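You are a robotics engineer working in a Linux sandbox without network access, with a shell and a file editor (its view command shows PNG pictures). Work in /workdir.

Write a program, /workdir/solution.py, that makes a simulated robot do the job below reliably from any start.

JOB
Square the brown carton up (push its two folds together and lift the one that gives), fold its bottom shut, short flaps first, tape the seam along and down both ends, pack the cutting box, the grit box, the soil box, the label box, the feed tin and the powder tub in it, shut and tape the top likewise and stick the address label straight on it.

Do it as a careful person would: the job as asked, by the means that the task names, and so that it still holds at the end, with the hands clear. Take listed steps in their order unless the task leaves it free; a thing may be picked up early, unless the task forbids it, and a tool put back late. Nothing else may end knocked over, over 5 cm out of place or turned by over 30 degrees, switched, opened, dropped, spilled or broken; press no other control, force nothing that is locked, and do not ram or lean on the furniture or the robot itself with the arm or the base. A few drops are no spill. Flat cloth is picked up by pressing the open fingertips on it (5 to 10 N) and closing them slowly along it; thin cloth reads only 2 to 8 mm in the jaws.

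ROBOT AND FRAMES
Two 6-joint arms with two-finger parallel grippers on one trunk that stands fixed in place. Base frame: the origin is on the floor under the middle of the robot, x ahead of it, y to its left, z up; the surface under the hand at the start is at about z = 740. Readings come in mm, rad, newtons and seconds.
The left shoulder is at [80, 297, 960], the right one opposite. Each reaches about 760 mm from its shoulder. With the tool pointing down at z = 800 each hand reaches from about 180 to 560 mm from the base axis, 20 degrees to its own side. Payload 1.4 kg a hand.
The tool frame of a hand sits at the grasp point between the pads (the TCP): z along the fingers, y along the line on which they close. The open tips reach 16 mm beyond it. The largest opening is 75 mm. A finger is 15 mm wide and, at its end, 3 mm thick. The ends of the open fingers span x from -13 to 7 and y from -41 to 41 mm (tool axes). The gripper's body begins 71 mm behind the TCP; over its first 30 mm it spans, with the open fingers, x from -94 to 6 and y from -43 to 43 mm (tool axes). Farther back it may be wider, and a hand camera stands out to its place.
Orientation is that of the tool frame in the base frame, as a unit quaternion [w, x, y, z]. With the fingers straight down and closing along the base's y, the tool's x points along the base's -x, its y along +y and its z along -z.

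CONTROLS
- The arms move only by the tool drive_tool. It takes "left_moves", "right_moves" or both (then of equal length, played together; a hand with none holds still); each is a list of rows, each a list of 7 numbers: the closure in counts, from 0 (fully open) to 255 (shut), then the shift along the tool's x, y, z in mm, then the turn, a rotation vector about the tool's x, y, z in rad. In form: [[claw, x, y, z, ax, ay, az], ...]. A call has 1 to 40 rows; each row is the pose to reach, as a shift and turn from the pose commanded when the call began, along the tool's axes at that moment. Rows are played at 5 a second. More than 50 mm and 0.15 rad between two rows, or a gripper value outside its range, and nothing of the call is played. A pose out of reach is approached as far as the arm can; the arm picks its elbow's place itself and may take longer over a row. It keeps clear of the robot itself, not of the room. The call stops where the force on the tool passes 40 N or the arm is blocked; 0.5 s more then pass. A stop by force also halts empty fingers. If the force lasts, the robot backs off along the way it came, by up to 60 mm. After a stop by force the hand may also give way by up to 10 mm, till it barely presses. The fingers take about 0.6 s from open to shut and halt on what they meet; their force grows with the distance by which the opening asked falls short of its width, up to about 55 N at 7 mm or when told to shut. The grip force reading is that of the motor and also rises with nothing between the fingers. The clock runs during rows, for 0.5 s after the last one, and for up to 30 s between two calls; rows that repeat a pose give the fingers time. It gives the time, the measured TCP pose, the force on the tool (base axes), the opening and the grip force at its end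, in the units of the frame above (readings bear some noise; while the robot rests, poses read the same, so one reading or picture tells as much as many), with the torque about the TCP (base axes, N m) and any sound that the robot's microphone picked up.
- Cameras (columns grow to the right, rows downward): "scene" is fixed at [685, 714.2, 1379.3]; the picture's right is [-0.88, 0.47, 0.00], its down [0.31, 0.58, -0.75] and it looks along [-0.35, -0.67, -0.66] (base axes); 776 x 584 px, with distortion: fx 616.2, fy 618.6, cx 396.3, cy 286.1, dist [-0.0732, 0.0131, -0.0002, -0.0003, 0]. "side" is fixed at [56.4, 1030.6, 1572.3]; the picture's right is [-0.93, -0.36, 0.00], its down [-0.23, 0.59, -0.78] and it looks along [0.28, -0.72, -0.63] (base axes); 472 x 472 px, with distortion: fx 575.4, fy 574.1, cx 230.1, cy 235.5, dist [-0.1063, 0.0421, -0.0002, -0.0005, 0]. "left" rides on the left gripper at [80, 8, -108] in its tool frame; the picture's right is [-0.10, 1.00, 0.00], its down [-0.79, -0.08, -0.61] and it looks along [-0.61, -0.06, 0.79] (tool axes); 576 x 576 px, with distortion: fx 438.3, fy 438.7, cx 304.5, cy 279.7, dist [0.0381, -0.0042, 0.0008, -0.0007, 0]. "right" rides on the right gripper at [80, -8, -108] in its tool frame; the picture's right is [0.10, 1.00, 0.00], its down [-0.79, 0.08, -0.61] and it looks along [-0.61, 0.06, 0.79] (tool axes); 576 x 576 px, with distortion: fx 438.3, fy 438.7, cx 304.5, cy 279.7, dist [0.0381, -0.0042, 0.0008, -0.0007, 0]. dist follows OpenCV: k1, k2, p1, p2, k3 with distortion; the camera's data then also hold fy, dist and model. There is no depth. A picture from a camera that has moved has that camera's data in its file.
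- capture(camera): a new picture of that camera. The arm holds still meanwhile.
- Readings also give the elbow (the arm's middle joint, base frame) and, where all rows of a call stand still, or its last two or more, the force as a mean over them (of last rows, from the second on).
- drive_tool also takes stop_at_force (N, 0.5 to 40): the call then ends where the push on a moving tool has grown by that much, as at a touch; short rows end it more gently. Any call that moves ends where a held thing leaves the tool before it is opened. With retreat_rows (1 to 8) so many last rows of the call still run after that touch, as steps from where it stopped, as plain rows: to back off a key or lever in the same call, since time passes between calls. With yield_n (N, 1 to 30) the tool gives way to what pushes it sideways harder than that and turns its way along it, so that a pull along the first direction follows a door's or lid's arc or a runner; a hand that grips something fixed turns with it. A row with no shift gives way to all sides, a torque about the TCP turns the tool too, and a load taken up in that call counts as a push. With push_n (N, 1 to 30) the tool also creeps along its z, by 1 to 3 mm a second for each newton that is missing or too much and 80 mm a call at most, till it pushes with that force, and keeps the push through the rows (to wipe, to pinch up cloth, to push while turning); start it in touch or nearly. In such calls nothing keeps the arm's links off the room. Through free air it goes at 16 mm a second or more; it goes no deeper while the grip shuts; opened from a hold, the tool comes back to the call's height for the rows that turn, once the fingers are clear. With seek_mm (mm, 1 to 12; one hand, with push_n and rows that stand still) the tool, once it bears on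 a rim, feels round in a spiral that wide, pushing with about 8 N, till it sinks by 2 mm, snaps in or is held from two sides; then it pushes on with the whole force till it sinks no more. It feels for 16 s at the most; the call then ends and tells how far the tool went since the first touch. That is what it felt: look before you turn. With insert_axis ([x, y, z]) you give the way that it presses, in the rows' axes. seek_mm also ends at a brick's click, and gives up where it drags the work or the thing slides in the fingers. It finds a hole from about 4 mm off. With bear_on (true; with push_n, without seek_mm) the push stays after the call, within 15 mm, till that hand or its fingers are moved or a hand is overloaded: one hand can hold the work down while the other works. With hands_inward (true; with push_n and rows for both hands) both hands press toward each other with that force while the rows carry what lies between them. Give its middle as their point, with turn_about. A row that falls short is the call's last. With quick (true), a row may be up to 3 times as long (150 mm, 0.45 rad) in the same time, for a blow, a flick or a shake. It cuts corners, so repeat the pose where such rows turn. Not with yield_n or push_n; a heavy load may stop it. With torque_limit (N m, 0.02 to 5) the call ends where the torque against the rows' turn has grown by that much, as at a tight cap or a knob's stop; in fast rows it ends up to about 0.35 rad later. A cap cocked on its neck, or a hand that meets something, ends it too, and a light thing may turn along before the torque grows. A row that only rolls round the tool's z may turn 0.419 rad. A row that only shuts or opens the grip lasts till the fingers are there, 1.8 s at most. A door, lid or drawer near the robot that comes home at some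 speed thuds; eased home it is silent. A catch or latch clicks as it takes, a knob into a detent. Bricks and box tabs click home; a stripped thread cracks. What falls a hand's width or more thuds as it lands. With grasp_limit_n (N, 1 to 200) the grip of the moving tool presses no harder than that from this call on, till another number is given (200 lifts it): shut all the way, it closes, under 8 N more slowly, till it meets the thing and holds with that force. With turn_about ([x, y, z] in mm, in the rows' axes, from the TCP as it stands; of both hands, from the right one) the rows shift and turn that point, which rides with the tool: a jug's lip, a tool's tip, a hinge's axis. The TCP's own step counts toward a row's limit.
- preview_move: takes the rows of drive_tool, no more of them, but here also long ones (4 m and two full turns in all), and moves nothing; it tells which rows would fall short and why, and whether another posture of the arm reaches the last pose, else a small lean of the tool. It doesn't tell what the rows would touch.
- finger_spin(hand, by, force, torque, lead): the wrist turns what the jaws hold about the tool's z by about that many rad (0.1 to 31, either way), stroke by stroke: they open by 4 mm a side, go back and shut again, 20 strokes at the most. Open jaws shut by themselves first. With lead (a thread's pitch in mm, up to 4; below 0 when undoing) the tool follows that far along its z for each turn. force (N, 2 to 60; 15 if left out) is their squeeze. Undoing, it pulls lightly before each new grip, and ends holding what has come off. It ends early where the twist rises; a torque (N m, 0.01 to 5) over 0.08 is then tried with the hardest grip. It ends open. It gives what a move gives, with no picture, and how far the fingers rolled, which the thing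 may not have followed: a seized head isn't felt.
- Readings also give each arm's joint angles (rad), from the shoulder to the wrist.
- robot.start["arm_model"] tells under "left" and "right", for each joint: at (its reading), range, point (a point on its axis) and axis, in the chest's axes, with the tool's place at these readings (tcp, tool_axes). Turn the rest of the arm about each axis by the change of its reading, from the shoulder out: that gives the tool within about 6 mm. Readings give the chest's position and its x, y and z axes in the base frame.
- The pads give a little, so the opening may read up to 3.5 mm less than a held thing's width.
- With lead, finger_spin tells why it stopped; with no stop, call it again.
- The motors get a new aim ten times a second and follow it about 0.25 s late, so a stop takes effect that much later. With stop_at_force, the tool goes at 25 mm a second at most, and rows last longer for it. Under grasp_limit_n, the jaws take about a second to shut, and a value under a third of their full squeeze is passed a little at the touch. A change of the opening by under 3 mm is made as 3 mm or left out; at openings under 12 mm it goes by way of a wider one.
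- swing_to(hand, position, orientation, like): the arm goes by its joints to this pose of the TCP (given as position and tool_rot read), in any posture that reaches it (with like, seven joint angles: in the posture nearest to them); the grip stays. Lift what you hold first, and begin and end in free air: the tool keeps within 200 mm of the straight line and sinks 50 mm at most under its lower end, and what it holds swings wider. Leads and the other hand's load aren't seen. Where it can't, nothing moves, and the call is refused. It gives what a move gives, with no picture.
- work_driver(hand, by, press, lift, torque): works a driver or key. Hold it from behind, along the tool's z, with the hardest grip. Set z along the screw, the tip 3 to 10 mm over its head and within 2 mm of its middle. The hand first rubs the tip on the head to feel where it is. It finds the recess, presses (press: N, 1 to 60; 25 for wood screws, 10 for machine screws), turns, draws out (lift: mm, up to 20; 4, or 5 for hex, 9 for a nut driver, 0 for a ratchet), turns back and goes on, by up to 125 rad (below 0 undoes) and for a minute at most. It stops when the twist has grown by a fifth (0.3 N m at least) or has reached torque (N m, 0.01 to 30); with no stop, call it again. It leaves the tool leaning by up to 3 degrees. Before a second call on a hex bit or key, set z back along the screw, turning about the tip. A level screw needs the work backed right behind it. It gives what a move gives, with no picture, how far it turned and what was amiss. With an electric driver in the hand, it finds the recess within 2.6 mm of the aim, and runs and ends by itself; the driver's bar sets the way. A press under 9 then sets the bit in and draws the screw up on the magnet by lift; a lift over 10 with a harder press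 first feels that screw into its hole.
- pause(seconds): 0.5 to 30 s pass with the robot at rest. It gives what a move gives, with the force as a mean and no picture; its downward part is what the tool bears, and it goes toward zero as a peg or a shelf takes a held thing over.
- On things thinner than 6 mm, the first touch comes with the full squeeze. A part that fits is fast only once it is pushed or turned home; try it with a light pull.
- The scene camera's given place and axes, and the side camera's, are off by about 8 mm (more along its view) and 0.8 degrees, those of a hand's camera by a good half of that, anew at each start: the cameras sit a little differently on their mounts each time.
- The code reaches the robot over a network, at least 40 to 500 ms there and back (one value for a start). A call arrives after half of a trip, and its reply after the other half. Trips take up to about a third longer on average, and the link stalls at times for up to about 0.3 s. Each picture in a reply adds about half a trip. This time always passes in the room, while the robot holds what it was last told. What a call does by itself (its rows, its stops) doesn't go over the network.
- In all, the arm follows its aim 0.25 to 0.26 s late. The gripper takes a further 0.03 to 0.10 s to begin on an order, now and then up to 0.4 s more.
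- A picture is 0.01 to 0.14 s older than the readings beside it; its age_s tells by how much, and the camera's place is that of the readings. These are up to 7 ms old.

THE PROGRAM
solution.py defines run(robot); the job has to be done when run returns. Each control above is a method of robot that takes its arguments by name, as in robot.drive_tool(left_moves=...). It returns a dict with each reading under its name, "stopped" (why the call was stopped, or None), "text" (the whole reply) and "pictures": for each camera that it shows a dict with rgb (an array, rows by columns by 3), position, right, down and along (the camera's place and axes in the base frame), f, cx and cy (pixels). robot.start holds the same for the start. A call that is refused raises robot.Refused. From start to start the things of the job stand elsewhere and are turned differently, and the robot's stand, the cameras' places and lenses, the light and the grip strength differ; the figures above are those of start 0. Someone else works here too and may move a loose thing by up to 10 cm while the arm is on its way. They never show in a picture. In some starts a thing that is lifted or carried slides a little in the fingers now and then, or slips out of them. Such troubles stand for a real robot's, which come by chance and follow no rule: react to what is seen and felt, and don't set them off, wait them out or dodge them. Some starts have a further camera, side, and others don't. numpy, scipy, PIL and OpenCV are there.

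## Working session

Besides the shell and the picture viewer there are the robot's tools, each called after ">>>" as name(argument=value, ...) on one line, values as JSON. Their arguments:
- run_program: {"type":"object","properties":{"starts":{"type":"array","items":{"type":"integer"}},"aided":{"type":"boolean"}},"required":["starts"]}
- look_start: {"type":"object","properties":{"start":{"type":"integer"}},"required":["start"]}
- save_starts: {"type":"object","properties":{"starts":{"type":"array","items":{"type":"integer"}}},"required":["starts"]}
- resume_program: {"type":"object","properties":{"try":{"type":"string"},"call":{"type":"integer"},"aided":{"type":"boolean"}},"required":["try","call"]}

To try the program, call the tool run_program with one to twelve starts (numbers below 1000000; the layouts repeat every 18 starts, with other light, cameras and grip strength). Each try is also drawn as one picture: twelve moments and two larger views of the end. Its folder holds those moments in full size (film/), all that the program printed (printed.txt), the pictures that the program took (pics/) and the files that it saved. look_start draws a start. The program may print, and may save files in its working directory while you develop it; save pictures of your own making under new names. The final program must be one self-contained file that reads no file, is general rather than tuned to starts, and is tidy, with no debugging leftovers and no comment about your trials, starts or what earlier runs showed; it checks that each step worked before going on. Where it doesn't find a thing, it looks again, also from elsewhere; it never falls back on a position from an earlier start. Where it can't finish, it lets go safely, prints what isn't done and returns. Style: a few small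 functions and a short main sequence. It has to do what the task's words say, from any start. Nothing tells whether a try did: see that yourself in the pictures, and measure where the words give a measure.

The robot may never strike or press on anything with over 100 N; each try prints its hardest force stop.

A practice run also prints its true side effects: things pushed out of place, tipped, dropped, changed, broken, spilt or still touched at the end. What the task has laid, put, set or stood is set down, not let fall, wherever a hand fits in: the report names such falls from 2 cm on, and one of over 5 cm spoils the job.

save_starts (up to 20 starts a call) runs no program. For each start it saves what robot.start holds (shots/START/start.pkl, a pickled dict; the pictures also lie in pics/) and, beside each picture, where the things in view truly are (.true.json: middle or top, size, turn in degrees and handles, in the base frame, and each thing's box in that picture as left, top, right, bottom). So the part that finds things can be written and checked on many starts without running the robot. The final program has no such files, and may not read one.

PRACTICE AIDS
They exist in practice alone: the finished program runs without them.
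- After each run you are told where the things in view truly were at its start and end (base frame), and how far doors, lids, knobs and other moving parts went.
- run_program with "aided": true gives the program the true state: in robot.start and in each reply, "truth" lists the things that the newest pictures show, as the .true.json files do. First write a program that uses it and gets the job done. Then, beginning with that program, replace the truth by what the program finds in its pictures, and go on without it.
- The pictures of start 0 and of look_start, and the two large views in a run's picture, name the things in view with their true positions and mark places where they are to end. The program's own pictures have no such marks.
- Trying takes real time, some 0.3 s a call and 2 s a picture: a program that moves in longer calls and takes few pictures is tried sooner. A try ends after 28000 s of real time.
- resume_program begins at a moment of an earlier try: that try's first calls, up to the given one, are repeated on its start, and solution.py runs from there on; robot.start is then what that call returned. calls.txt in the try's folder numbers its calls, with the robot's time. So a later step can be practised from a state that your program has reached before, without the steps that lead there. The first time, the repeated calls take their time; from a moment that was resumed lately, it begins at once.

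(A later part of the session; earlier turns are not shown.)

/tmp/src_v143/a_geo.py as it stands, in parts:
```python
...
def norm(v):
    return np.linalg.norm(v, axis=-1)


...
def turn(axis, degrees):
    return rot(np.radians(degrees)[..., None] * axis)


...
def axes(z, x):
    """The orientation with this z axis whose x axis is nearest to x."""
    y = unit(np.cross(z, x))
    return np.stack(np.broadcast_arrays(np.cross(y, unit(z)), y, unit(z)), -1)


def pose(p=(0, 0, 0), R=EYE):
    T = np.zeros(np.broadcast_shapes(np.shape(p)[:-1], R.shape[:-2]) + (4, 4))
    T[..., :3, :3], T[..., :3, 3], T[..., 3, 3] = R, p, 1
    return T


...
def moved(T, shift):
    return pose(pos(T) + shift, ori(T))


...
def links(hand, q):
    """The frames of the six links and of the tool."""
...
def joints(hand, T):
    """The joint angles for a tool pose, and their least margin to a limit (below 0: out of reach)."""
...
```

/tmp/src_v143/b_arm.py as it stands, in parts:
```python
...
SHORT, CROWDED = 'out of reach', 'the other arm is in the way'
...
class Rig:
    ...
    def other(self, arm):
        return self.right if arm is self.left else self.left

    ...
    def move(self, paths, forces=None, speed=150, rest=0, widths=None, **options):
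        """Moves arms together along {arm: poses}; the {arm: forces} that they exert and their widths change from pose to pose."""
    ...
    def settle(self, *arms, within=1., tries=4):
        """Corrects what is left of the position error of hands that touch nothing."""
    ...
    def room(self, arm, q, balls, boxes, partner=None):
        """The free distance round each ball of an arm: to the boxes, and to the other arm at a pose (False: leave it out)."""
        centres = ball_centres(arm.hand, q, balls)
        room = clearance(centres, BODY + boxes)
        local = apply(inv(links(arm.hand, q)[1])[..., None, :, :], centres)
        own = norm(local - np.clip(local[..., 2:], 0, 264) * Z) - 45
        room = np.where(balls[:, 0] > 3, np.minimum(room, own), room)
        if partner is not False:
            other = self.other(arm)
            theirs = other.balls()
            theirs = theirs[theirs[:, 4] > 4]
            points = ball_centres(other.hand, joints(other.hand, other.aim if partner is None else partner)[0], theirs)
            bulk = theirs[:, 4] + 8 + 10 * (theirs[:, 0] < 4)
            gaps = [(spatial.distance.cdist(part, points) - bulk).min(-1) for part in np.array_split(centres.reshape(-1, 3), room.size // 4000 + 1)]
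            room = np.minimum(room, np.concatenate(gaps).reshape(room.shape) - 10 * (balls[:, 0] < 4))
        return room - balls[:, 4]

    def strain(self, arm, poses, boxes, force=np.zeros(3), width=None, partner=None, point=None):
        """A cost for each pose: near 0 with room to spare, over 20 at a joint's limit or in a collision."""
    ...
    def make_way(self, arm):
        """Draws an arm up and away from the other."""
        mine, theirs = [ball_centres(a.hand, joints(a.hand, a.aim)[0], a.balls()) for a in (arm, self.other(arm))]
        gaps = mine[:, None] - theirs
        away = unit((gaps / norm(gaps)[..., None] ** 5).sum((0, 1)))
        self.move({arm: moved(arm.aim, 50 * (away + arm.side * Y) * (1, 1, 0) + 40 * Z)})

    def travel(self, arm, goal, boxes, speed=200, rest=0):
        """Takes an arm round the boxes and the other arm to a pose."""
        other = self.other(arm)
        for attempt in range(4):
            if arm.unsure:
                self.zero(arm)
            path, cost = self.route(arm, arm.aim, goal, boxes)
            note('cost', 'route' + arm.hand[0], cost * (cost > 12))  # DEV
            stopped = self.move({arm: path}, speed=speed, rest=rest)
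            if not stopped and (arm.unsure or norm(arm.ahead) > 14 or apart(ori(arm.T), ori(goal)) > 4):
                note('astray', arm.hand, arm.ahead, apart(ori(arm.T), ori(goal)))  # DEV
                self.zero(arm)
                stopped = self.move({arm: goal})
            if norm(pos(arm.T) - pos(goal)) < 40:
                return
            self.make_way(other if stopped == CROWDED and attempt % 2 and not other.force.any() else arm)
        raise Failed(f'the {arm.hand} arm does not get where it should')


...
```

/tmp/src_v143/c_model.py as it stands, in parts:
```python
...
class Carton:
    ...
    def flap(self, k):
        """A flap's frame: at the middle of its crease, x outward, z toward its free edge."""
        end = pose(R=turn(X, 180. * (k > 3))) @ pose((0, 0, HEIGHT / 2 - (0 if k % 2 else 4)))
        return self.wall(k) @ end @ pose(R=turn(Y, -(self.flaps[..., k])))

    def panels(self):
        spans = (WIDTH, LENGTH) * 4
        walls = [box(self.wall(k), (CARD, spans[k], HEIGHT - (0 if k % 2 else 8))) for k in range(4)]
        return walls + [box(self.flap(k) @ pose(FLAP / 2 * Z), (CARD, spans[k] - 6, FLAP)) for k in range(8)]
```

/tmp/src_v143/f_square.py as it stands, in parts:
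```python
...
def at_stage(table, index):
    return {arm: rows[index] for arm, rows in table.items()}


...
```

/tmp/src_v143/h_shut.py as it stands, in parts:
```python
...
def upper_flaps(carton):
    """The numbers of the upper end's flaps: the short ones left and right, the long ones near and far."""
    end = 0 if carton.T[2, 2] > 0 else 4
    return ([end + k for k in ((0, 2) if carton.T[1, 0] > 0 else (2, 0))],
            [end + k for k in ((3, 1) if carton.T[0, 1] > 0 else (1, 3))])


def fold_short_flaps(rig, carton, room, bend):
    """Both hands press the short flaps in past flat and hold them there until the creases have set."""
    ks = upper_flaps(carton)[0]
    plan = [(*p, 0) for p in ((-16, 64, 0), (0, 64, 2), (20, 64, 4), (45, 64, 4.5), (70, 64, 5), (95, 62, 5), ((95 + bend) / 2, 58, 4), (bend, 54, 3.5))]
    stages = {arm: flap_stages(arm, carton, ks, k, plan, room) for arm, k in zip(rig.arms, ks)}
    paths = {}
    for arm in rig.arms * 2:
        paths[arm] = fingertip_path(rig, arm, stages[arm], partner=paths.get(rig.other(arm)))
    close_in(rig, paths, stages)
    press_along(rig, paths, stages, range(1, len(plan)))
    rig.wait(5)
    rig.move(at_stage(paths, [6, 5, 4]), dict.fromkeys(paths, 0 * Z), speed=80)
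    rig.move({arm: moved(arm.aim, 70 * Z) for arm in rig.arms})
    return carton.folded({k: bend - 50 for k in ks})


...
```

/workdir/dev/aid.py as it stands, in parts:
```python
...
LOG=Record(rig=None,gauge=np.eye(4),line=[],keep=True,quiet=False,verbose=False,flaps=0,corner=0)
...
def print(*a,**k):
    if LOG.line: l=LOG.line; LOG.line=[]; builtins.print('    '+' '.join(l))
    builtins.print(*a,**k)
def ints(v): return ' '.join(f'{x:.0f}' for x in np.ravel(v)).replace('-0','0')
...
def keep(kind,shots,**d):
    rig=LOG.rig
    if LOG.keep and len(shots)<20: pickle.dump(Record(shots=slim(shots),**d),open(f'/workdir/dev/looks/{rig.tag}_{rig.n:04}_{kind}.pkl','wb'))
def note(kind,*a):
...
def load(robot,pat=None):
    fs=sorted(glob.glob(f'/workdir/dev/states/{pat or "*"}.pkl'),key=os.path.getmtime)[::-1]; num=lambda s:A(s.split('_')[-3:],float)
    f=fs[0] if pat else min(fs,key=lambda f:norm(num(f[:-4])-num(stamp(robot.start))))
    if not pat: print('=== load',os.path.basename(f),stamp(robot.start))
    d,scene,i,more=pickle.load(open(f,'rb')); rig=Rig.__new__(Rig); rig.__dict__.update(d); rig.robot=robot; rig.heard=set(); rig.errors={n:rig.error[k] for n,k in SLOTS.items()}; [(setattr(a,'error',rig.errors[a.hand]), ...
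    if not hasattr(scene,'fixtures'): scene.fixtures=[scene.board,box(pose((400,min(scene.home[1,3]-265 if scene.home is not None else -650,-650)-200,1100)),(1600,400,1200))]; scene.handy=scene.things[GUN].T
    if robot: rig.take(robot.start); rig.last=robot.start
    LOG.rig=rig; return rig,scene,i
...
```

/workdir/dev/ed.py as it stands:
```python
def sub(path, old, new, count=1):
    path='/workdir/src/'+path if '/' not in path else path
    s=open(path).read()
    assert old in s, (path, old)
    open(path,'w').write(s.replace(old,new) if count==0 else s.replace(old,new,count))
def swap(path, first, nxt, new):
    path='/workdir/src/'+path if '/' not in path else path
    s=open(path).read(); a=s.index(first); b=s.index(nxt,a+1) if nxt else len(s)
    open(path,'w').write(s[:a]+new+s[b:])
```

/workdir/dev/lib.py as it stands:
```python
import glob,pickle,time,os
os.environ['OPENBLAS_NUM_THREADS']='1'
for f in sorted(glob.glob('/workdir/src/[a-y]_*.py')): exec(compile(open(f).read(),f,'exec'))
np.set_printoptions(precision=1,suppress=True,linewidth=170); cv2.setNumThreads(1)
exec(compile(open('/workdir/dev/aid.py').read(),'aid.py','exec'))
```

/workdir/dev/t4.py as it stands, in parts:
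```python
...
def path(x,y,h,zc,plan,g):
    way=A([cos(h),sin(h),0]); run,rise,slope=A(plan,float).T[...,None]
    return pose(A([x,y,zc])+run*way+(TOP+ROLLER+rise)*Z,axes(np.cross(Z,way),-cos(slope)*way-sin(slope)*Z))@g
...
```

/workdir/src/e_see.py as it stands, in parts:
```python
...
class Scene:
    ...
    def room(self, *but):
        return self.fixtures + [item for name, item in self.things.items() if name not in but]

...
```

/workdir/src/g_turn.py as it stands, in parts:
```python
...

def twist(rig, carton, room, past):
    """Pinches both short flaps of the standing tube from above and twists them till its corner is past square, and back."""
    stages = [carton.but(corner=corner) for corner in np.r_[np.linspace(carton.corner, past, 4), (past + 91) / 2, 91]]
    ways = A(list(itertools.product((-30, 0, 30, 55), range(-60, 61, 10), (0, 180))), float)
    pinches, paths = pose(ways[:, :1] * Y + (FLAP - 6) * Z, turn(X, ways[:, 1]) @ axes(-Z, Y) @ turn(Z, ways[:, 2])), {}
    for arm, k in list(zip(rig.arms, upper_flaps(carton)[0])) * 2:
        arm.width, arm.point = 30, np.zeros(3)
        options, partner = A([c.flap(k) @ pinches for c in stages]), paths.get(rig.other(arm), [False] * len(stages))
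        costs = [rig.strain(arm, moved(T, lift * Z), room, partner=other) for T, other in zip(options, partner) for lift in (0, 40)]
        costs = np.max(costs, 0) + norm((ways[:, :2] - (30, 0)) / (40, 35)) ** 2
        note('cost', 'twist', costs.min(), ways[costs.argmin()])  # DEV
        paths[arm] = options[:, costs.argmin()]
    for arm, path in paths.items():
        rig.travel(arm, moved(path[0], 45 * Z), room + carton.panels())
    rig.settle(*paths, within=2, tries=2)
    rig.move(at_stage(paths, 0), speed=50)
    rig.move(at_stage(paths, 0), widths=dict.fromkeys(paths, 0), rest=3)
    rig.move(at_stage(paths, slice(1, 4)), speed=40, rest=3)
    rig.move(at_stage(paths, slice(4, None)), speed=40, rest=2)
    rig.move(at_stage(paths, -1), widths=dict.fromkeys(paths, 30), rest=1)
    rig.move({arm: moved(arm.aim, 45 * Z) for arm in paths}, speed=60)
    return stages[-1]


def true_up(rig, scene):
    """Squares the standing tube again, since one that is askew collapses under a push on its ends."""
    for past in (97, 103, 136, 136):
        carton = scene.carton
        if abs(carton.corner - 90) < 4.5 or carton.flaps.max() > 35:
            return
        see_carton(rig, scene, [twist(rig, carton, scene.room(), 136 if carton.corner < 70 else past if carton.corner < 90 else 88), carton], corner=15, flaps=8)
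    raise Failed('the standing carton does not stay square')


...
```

```bash
cd /workdir; cat dev/log* | cut -c1-200 | head -50
```

```text
=== load 13-6671_3_167_365.20_257.3_254.2.pkl 365.20_257.4_254.1
    twist:82(55 50 0) twist:1(0 30 180) twist:82(55 50 0) twist:1(0 30 180) routel:0 [astray left 37 -23 -16 17]
416 -52 876 h144 k81 f[1 -1 9 1] [173] l 327 -51 1029 e38 -24 -18 r16 F5 -1 2 w30
427 -4 876 h126 k82 f[1 -2 9 1] [177] l 396 32 1041 e89 -33 -46 r33 F-4 0 -2 w30
    routel:0 [astray left 37 -23 -13 17]
426 -4 877 h126 k82 f[1 -1 9 0] [183] l 327 -53 1034 e37 -25 -13 r17 F4 -1 3 w30
460 31 884 h121 k81 f[1 -1 9 1] [187] l 392 29 1052 e85 -36 -35 r33 F-4 -1 -1 w30
    routel:0 [astray left 37 -23 -8 17]
386 28 887 h111 k71 f[1 -1 9 -1] [193] l 325 -52 1038 e36 -24 -9 r17 F-1 3 3 w30
441 87 891 h114 k62 f[1 -1 9 -2] [197] l 391 28 1053 e85 -37 -34 r34 F-3 -1 1 w30
    routel:0 [astray left 37 -23 -16 17]
395 75 885 h99 k69 f[1 -1 9 -1] [203] l 328 -51 1031 e38 -23 -16 r17 F3 -1 1 w30
397 77 885 h99 k69 f[1 -1 9 -1] [207] l 396 33 1043 e89 -32 -44 r33 F-4 0 -3 w30
FAILED the left arm does not get where it should
```

```bash
cd /workdir; cat > dev/t21.py <<'E'
from lib import *
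rig,scene,i=load(None,'13-6671_3_*'); room=scene.room()
for dx,dy,dh in ((0,0,0),(-35,0,-8),(25,-40,0),(0,40,-10)):
  carton=scene.carton.but(T=pose(pos(scene.carton.T)+(dx,dy,0),turn(Z,float(dh))@ori(scene.carton.T))); sh,lo=upper_flaps(carton)
  for past in (97,136):
    stages=[carton.but(corner=c) for c in np.r_[np.linspace(carton.corner,past,4),91]]; row=[]
    ways=A(list(itertools.product(range(-90,91,30),range(-70,71,10),(0,180))),float)
    pinches=pose(ways[:,:1]*Y+(FLAP-6)*Z,turn(X,ways[:,1])@axes(-Z,Y)@turn(Z,ways[:,2]))
    for arm,ks in ((rig.left,(lo[1],lo[0])),(rig.right,(lo[0],sh[1],lo[1]))):
      for k in ks:
        arm.width,arm.point=30,np.zeros(3)
        c=np.max([rig.strain(arm,moved(s.flap(k)@pinches,l*Z),room,partner=False) for s in stages for l in (0,35)],0)+norm(ways[:,:2]/(100,40))**2
        row.append(f"{arm.hand[0]}{'near' if k==lo[0] else 'far' if k==lo[1] else 'short'}{k}:{c.min():.0f}({ints(ways[c.argmin()])})")
    print(dx,dy,past,*row)
E
cd dev; python3 t21.py
```

```text
0 0 97 lfar1:1(0 -30 0) lnear3:1(-30 30 180) rnear3:1(60 30 0) rshort0:1(0 30 180) rfar1:3(-60 -70 180)
0 0 136 lfar1:1(0 -30 0) lnear3:1(-30 40 180) rnear3:1(30 40 0) rshort0:4(90 70 180) rfar1:5(-90 -70 180)
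-35 0 97 lfar1:1(0 -30 0) lnear3:1(0 30 180) rnear3:2(90 40 0) rshort0:0(-30 20 180) rfar1:80(-90 -70 180)
-35 0 136 lfar1:1(0 -30 0) lnear3:1(-60 30 180) rnear3:2(90 40 0) rshort0:1(30 40 180) rfar1:99(-90 -30 180)
25 -40 97 lfar1:1(60 -30 0) lnear3:1(-30 40 180) rnear3:1(0 30 0) rshort0:1(-30 30 180) rfar1:2(-30 -60 180)
25 -40 136 lfar1:1(60 -30 0) lnear3:1(-60 40 180) rnear3:1(0 40 180) rshort0:74(90 60 180) rfar1:3(-60 -60 180)
0 40 97 lfar1:1(0 -30 0) lnear3:1(0 30 180) rnear3:5(90 50 0) rshort0:1(0 30 180) rfar1:129(-90 -70 180)
0 40 136 lfar1:1(0 -30 0) lnear3:1(-30 30 180) rnear3:5(90 50 0) rshort0:2(0 50 180) rfar1:134(-90 -70 180)
```

```bash
cd /workdir; cat > /tmp/e.py <<'E'
import sys; sys.path.insert(0,'/workdir/dev')
from ed import *
sub('g_turn.py','def twist(','def shear(')
sub('g_turn.py','[twist(rig','[shear(rig')
sub('g_turn.py','"""Pinches both short flaps of the standing tube from above and twists them till its corner is past square, and back."""','"""Pinches both long flaps of the standing tube from above and shifts them till its corner is past square, and back."""')
sub('g_turn.py','(-30, 0, 30, 55), range(-60, 61, 10)','range(-90, 31, 30), range(-60, 61, 10)')
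sub('g_turn.py','list(zip(rig.arms, upper_flaps(carton)[0])) * 2','list(zip(rig.arms, upper_flaps(carton)[1][::-1])) * 2')
sub('g_turn.py','(ways[:, :2] - (30, 0)) / (40, 35)','(ways[:, :2] - (-60, 0)) / (50, 40)')
sub('g_turn.py',"for lift in (0, 40)]","for lift in (0, 45)]")
sub('g_turn.py',"note('cost', 'twist'","note('cost', 'shear'")
sub('b_arm.py','''        other = self.other(arm)
        for attempt in range(4):
''','''        other, nearest = self.other(arm), links(arm.hand, np.clip(joints(arm.hand, goal)[0], LOW, HIGH))[-1]
        for attempt in range(4 * (norm(pos(nearest) - pos(goal)) < 35)):
''')
sub('b_arm.py','''            self.make_way(other if stopped == CROWDED and attempt % 2 and not other.force.any() else arm)
''','''            if stopped == CROWDED:
                self.make_way(other if attempt % 2 and not other.force.any() else arm)
            else:
                self.move({arm: moved(arm.aim, 30 * Z)})
''')
E
python3 /tmp/e.py; rm -f dev/log* pics/a.png
```

```text
(no output)
```

>>> resume_program(try="143_start13", call=167, aided=true)

```text
start 13: the program ran to its end; ended at 541 s after 124 calls; force stops 0; side effects: none; picture: runs/148_start13/film.png
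truly, at the start (base frame, mm): brown carton middle [525.0, -135.0, 742.0], turned -90.0 degrees; cutting box middle [449.0, 236.0, 760.0], turned 109.0 degrees; brown carton inside top [480.0, -135.0, 828.0], turned -90.0 degrees; grit box middle [453.0, 90.0, 759.0], turned 177.0 degrees; soil box middle [636.0, 256.0, 760.0], turned 85.0 degrees; label box middle [370.0, 52.0, 752.0], turned -86.0 degrees; feed tin middle [598.0, 145.0, 759.0], turned -66.0 degrees; powder tub middle [729.0, 236.0, 760.0], turned 57.0 degrees; address label middle [750.0, -360.0, 815.0], turned -90.0 degrees; brown carton left bottom flap middle [435.0, -100.0, 749.0], turned to 0.0 degrees (shut 90.0, open 0.0); brown carton front bottom flap middle [431.0, -135.0, 742.0], turned to 0.0 degrees (shut 90.0, open 0.0); brown carton back bottom flap middle [431.0, -305.0, 752.0], turned to 0.0 degrees (shut 90.0, open 0.0); brown carton left wall middle [525.0, -100.0, 749.0], turned to 2.0 degrees (shut 90.0, open 0.0); brown carton right bottom flap middle [435.0, -340.0, 745.0], turned to -0.0 degrees (shut 90.0, open 0.0); brown carton back wall middle [525.0, -305.0, 752.0], turned to 178.0 degrees (shut 90.0, open 0.0); brown carton right wall middle [525.0, -340.0, 745.0], turned to 2.0 degrees (shut 90.0, open 0.0)
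truly, at the end (base frame, mm): brown carton middle [386.0, -116.0, 876.0], turned -42.0 degrees; cutting box middle [449.0, 236.0, 760.0], turned 109.0 degrees; brown carton inside top [444.0, -51.0, 921.0], turned -42.0 degrees; grit box middle [500.0, 111.0, 759.0], turned 135.0 degrees; soil box middle [636.0, 256.0, 760.0], turned 85.0 degrees; label box middle [366.0, 159.0, 752.0], turned -90.0 degrees; feed tin middle [598.0, 145.0, 759.0], turned -66.0 degrees; powder tub middle [729.0, 236.0, 760.0], turned 57.0 degrees; address label middle [750.0, -360.0, 815.0], turned -90.0 degrees; brown carton front bottom flap middle [385.0, -116.0, 970.0], turned to -1.0 degrees (shut 90.0, open 0.0); brown carton left bottom flap middle [387.0, -2.0, 918.0], turned to 96.8 degrees (shut 90.0, open 0.0); brown carton left wall middle [356.0, 28.0, 876.0], turned to 87.7 degrees (shut 90.0, open 0.0); brown carton back bottom flap middle [508.0, 9.0, 970.0], turned to -0.8 degrees (shut 90.0, open 0.0); brown carton right bottom flap middle [506.0, -105.0, 921.0], turned to 93.5 degrees (shut 90.0, open 0.0); brown carton back wall middle [507.0, 8.0, 876.0], turned to 92.3 degrees (shut 90.0, open 0.0); brown carton left top flap middle [357.0, 28.0, 787.0], turned to 0.5 degrees (shut 90.0, open 0.0)
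truly, parts that move: brown carton left bottom flap turns from 90 (shut) to 0 (open) degrees: 0 at the start, 0 to 159.8 on the way, 96.8 at the end; brown carton front bottom flap turns from 90 (shut) to 0 (open) degrees: 0 at the start, -1.1 to 3.3 on the way, -1 at the end; brown carton back bottom flap turns from 90 (shut) to 0 (open) degrees: 0 at the start, -1.5 to 0 on the way, -0.8 at the end; brown carton left wall turns from 90 (shut) to 0 (open) degrees: 2 at the start, 2 to 90.8 on the way, 87.7 at the end; brown carton right bottom flap turns from 90 (shut) to 0 (open) degrees: -0 at the start, -0 to 154.6 on the way, 93.5 at the end; brown carton back wall turns from 90 (shut) to 0 (open) degrees: 178 at the start, 83.5 to 178 on the way, 92.3 at the end; brown carton right wall turns from 90 (shut) to 0 (open) degrees: 2 at the start, 2 to 96.5 on the way, 87.7 at the end; brown carton left top flap turns from 90 (shut) to 0 (open) degrees: 1.2 at the start, 0.5 to 1.2 on the way, 0.5 at the end
```

```bash
cd /workdir; cat dev/log* | cut -c1-200 | head -50
```

```text
=== load 13-6671_3_167_365.20_257.3_254.2.pkl 365.20_257.4_254.1
    shear:1(-30 -40 0) shear:4(0 50 0) shear:1(-30 -40 0) shear:4(0 50 0) routel:0 router:0
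406 -48 881 h141 k84 f[1 -1 10 1] [174] l 503 -9 1002 e-1 -1 -5 r1 F4 -2 1 w30 | r 356 -106 1042 e-3 5 35 r4 F-6 4 20 w30
    <175 stopped in row 6 (left hand): the held thing left the tool>
413 -42 882 h142 k82 f[1 -1 10 1] [179] l 507 -5 1003 e2 3 -4 r1 F2 0 0 w3 | r 358 -104 1043 e-1 7 36 r5 F-4 1 19 w0
412 -42 883 h142 k96 f[1 -2 10 3] [183] l 489 9 1002 e3 3 -5 r2 F5 -2 2 w3 | r 375 -115 1044 e-2 9 37 r6 F-6 3 18 w0
416 -44 884 h142 k92 f[1 -2 10 3] [187] l 498 3 1004 e5 2 -3 r2 F-2 3 -5 w3 | r 372 -115 1044 e1 5 37 r5 F-3 -2 18 w0
411 -50 885 h143 k92 f[1 -1 10 1] [191] l 499 4 1004 e6 3 -3 r2 F0 0 0 w30 | r 372 -111 1044 e2 8 37 r6 F-4 1 17 w30
425 -41 876 h150 k88 f[1 -1 9 0] [195] l 494 4 1053 e0 3 1 r1 F-4 2 -2 w30 | r 368 -120 1058 e-2 -1 6 r1 F-1 -1 -1 w30
    routel:0 router:0
  c203 at 425 -41 h150 k88 f[1 -1 9 0 0 1 0 0] | guess -8 -12 0 r6 | seen 3 2 0 r0 k1 f[0 1 2 4] q69/4
    tip:1 tip:9 routel:0 router:0
426 -41 876 h150 k88 f[1 -1 9 0] [209] l 308 23 852 e-2 1 -2 r1 F-2 1 2 w0 | r 544 -102 850 e-3 0 -8 r1 F7 -1 0 w0
425 -40 877 h150 k85 f[1 -1 9 0] [215] l 317 19 856 e1 0 2 r0 F-6 5 0 w0 | r 536 -100 849 e-5 -1 -9 r2 F9 -3 -1 w0
428 -51 877 h144 k85 f[1 -1 9 0] [219] l 326 18 856 e1 -2 3 r1 F-7 5 0 w0 | r 532 -121 848 e-4 -1 -11 r2 F7 -3 -1 w0
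431 -58 878 h138 k89 f[1 -1 9 0] [223] l 337 21 855 e0 -4 3 r1 F-7 5 1 w0 | r 529 -137 851 e-3 -1 -13 r2 F8 -3 -2 w0
431 -57 882 h137 k91 f[1 -1 9 0] [227] l 341 23 852 e0 -3 3 r1 F-6 3 1 w0 | r 529 -138 861 e-2 0 -7 r1 F9 -2 -1 w0
432 -57 882 h137 k91 f[1 -1 9 0] [231] l 341 23 852 e0 -4 3 r1 F-6 4 1 w0 | r 529 -139 860 e-2 1 -6 r1 F1 -3 0 w0
438 -59 876 h137 k90 f[1 -1 9 0] [235] l 322 46 873 e-1 2 -2 r0 F0 0 -2 w0 | r 549 -158 892 e0 -2 1 r1 F-7 1 0 w0
    routel:0 router:0
  c241 at 438 -59 h137 k90 f[1 -1 9 0 0 1 0 1] | guess -6 -1 0 r1 | seen 2 0 0 r1 k-0 f[1 1 2 4] q72/4
    tip:5 tip:6 tip:4 tip:5 routel:0 router:0
438 -59 876 h137 k90 f[1 -1 9 0] [247] l 346 36 982 e0 0 -1 r0 F-2 1 1 w0 | r 544 -158 976 e0 0 -3 r0 F7 -5 1 w0
437 -58 876 h137 k89 f[3 -1 14 0] [252] l 359 21 981 e0 -3 -1 r1 F-2 0 0 w0 | r 528 -144 979 e-3 3 -3 r2 F6 -1 1 w0
437 -59 876 h136 k89 f[15 -1 30 0] [256] l 371 13 971 e-2 3 -4 r1 F-5 7 1 w0 | r 517 -139 977 e2 -6 -2 r1 F0 -4 0 w0
439 -56 876 h138 k88 f[40 -1 58 0] [260] l 383 0 954 e-9 11 -7 r3 F-6 5 2 w0 | r 506 -118 967 e7 -11 -5 r3 F9 -4 5 w0
439 -56 876 h138 k88 f[69 -1 75 -1] [264] l 389 -4 942 e-13 15 -3 r4 F-5 5 4 w0 | r 495 -106 946 e7 -11 -3 r3 F-6 -4 1 w0
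439 -57 876 h138 k88 f[105 -1 102 -1] [268] l 389 -7 921 e-14 13 0 r4 F-6 6 3 w0 | r 483 -99 916 e1 -5 -9 r1 F-5 0 2 w0
439 -57 876 h138 k88 f[130 -1 135 -1] [272] l 391 -9 888 e-3 3 -8 r1 F6 -5 3 w0 | r 491 -107 891 e1 -5 -6 r1 F3 2 3 w0
439 -57 876 h138 k88 f[155 -1 159 -1] [276] l 373 4 873 e-4 3 -6 r2 F4 -6 2 w0 | r 503 -121 873 e-1 -4 -6 r1 F4 4 3 w0
440 -57 876 h138 k88 f[94 -1 97 -1] [281] l 401 -21 943 e0 -1 -2 r0 F2 -4 2 w0 | r 487 -96 945 e-1 0 -4 r1 F-2 0 -2 w0
440 -57 876 h138 k88 f[94 -1 97 -1] [285] l 401 -18 1015 e-1 1 0 r0 F-1 2 -2 w0 | r 531 -81 1002 e43 15 -17 r10 F-3 -1 -1 w0
    routel:0 router:0
  c291 at 440 -57 h138 k88 f[94 -1 97 -1 0 1 0 1] | guess 0 -2 0 r2 | seen 2 0 0 r0 k-0 f[17 -1 -2 2] q74/4
```

```bash
cd /workdir; cat > /tmp/e.py <<'E'
import sys; sys.path.insert(0,'/workdir/dev')
from ed import *
sub('g_turn.py',"costs = [rig.strain(arm, moved(T, lift * Z), room, partner=other) for T, other in zip(options, partner) for lift in (0, 45)]","costs = [rig.strain(arm, moved(T, lift * Z), room + c.panels(), partner=other) for c, T, other in zip(stages, options, partner) for lift in (0, 45)]")
sub('g_turn.py','range(-90, 31, 30), range(-60, 61, 10)','range(-90, 91, 30), range(-60, 61, 10)')
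sub('h_shut.py','''    rig.move(at_stage(paths, [6, 5, 4]), dict.fromkeys(paths, 0 * Z), speed=80)
    rig.move({arm: moved(arm.aim, 70 * Z) for arm in rig.arms})
''','''    rig.move(at_stage(paths, [6, 5, 4, 3, 2, 1]), dict.fromkeys(paths, 0 * Z), speed=90)
''')
E
python3 /tmp/e.py; cat > dev/t21.py <<'E'
from lib import *
import lib
rig,scene,i=load(None,'13-6671_3_*'); room=scene.room()
class Stop(Exception): pass
def tr(*a,**k): raise Stop
rig.travel=tr
for dx,dy,dh,k0 in ((0,0,0,81),(-35,0,-8,84),(25,-40,0,75),(0,40,-10,81),(0,0,10,45)):
  carton=scene.carton.but(T=pose(pos(scene.carton.T)+(dx,dy,0),turn(Z,float(dh))@ori(scene.carton.T)),corner=k0)
  for past in (97,136):
    try: shear(rig,carton,room,past)
    except Stop: print(dx,dy,k0,past,LOG.line[2:]); LOG.line=[]
E
cd dev; python3 t21.py
```

```text
    shear:4(30 -30 0) shear:7(30 30 0) shear:4(30 -30 0) shear:7(30 30 0)
0 0 81 97 ['shear:4(30 -30 0)', 'shear:7(30 30 0)']
    shear:4(30 -30 0) shear:9(0 40 180) shear:8(30 -60 0) shear:8(0 40 180)
0 0 81 136 ['shear:8(30 -60 0)', 'shear:8(0 40 180)']
    shear:2(0 -30 0) shear:11(60 30 0) shear:3(0 -30 0) shear:11(60 30 0)
-35 0 84 97 ['shear:3(0 -30 0)', 'shear:11(60 30 0)']
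    shear:2(0 -30 0) shear:18(90 40 180) shear:3(0 -30 0) shear:18(90 40 180)
-35 0 84 136 ['shear:3(0 -30 0)', 'shear:18(90 40 180)']
    shear:4(30 -40 0) shear:4(-30 60 180) shear:4(30 -40 0) shear:4(-30 60 180)
25 -40 75 97 ['shear:4(30 -40 0)', 'shear:4(-30 60 180)']
    shear:4(30 -40 0) shear:8(30 30 180) shear:6(30 -40 0) shear:8(30 30 180)
25 -40 75 136 ['shear:6(30 -40 0)', 'shear:8(30 30 180)']
    shear:4(30 -30 0) shear:42(90 50 0) shear:4(30 -30 0) shear:42(90 50 0)
0 40 81 97 ['shear:4(30 -30 0)', 'shear:42(90 50 0)']
    shear:4(30 -30 0) shear:42(90 50 0) shear:6(30 -50 0) shear:42(90 50 0)
0 40 81 136 ['shear:6(30 -50 0)', 'shear:42(90 50 0)']
    shear:4(30 -40 0) shear:8(-30 60 180) shear:4(30 -40 0) shear:8(-30 60 180)
0 0 45 97 ['shear:4(30 -40 0)', 'shear:8(-30 60 180)']
    shear:4(30 -40 0) shear:30(0 60 180) shear:14(60 -40 0) shear:30(0 60 180)
0 0 45 136 ['shear:14(60 -40 0)', 'shear:30(0 60 180)']
```

```bash
cd /workdir; cat > /tmp/e.py <<'E'
import sys; sys.path.insert(0,'/workdir/dev')
from ed import *
swap('g_turn.py','def shear(','    rig.settle(*paths, within=2','''def shear(rig, carton, room, past):
    """Pinches two flaps of the standing tube from above and shifts them till its corner is past square, and back."""
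    stages, (shorts, longs) = [carton.but(corner=c) for c in np.r_[np.linspace(carton.corner, past, 4), (past + 91) / 2, 91]], upper_flaps(carton)
    ways = A(list(itertools.product(range(-60, 61, 30), range(-60, 61, 10), (0, 180))), float)
    pinches, paths = pose(ways[:, :1] * Y + (FLAP - 3) * Z, turn(X, ways[:, 1]) @ axes(-Z, Y) @ turn(Z, ways[:, 2])), {}
    for arm, ks in [(rig.left, longs[1:]), (rig.right, (longs[0], shorts[1]))] * 2:
        arm.width, arm.point = 30, np.zeros(3)
        options = A([np.concatenate([c.flap(k) @ pinches for k in ks]) for c in stages])
        partner = paths.get(rig.other(arm), [False] * len(stages))
        costs = [rig.strain(arm, moved(T, lift * Z), room + c.panels(), partner=other) for c, T, other in zip(stages, options, partner) for lift in (0, 38)]
        costs = np.max(costs, 0) + np.tile(norm(ways[:, :2] / (60, 40)) ** 2, len(ks))
        note('cost', 'shear', costs.min(), (costs.argmin() // len(ways), *ways[costs.argmin() % len(ways)]))  # DEV
        paths[arm] = options[:, costs.argmin()]
    for arm, path in paths.items():
        rig.travel(arm, moved(path[0], 38 * Z), room + carton.panels())
''')
sub('g_turn.py',"moved(arm.aim, 45 * Z) for arm in paths}, speed=60)\n    return stages[-1]","moved(arm.aim, 38 * Z) for arm in paths}, speed=60)\n    return stages[-1]")
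E
python3 /tmp/e.py; cd dev; python3 t21.py | grep -v '^  '
```

```text
0 0 81 97 ['shear:1(0 30 -30 0)', 'shear:1(1 0 30 180)']
0 0 81 136 ['shear:3(0 30 -30 0)', 'shear:6(0 60 20 0)']
-35 0 84 97 ['shear:1(0 30 -30 0)', 'shear:1(1 -30 20 180)']
-35 0 84 136 ['shear:1(0 0 -30 0)', 'shear:2(1 0 50 180)']
25 -40 75 97 ['shear:1(0 30 -40 0)', 'shear:1(1 0 40 180)']
25 -40 75 136 ['shear:3(0 30 -50 0)', 'shear:4(0 30 30 180)']
0 40 81 97 ['shear:1(0 30 -30 0)', 'shear:1(1 0 30 180)']
0 40 81 136 ['shear:1(0 30 -30 0)', 'shear:2(1 0 50 180)']
0 0 45 97 ['shear:2(0 30 -40 0)', 'shear:4(1 -60 50 180)']
0 0 45 136 ['shear:8(0 60 -40 0)', 'shear:29(0 0 60 180)']
```

```bash
cd /workdir; ls; wc -l src/*.py; cat dev/exp.py; cat dev/lib.py
```

```text
dev
pics
runs
shots
solution.py
src
start0
tab.py
   224 src/a_geo.py
   316 src/b_arm.py
    38 src/c_model.py
   215 src/d_calib.py
   295 src/e_see.py
   239 src/f_square.py
   190 src/g_turn.py
   126 src/h_shut.py
   254 src/i_tape.py
   268 src/j_pack.py
   129 src/k_label.py
    58 src/l_job.py
  2352 total
from lib import *
def run(robot):
    rig,scene,i=begin(robot)
    LOG.verbose=True
    trace(cams=('scene',),split=False)
    try: STEPS[i](rig,scene)
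    except Failed as e: out('FAILED',e)
    flush(); sheet(rig.shots[:15],cols=5,h=220)
import glob,pickle,time,os
os.environ['OPENBLAS_NUM_THREADS']='1'
for f in sorted(glob.glob('/workdir/src/[a-y]_*.py')): exec(compile(open(f).read(),f,'exec'))
np.set_printoptions(precision=1,suppress=True,linewidth=170); cv2.setNumThreads(1)
exec(compile(open('/workdir/dev/aid.py').read(),'aid.py','exec'))
```

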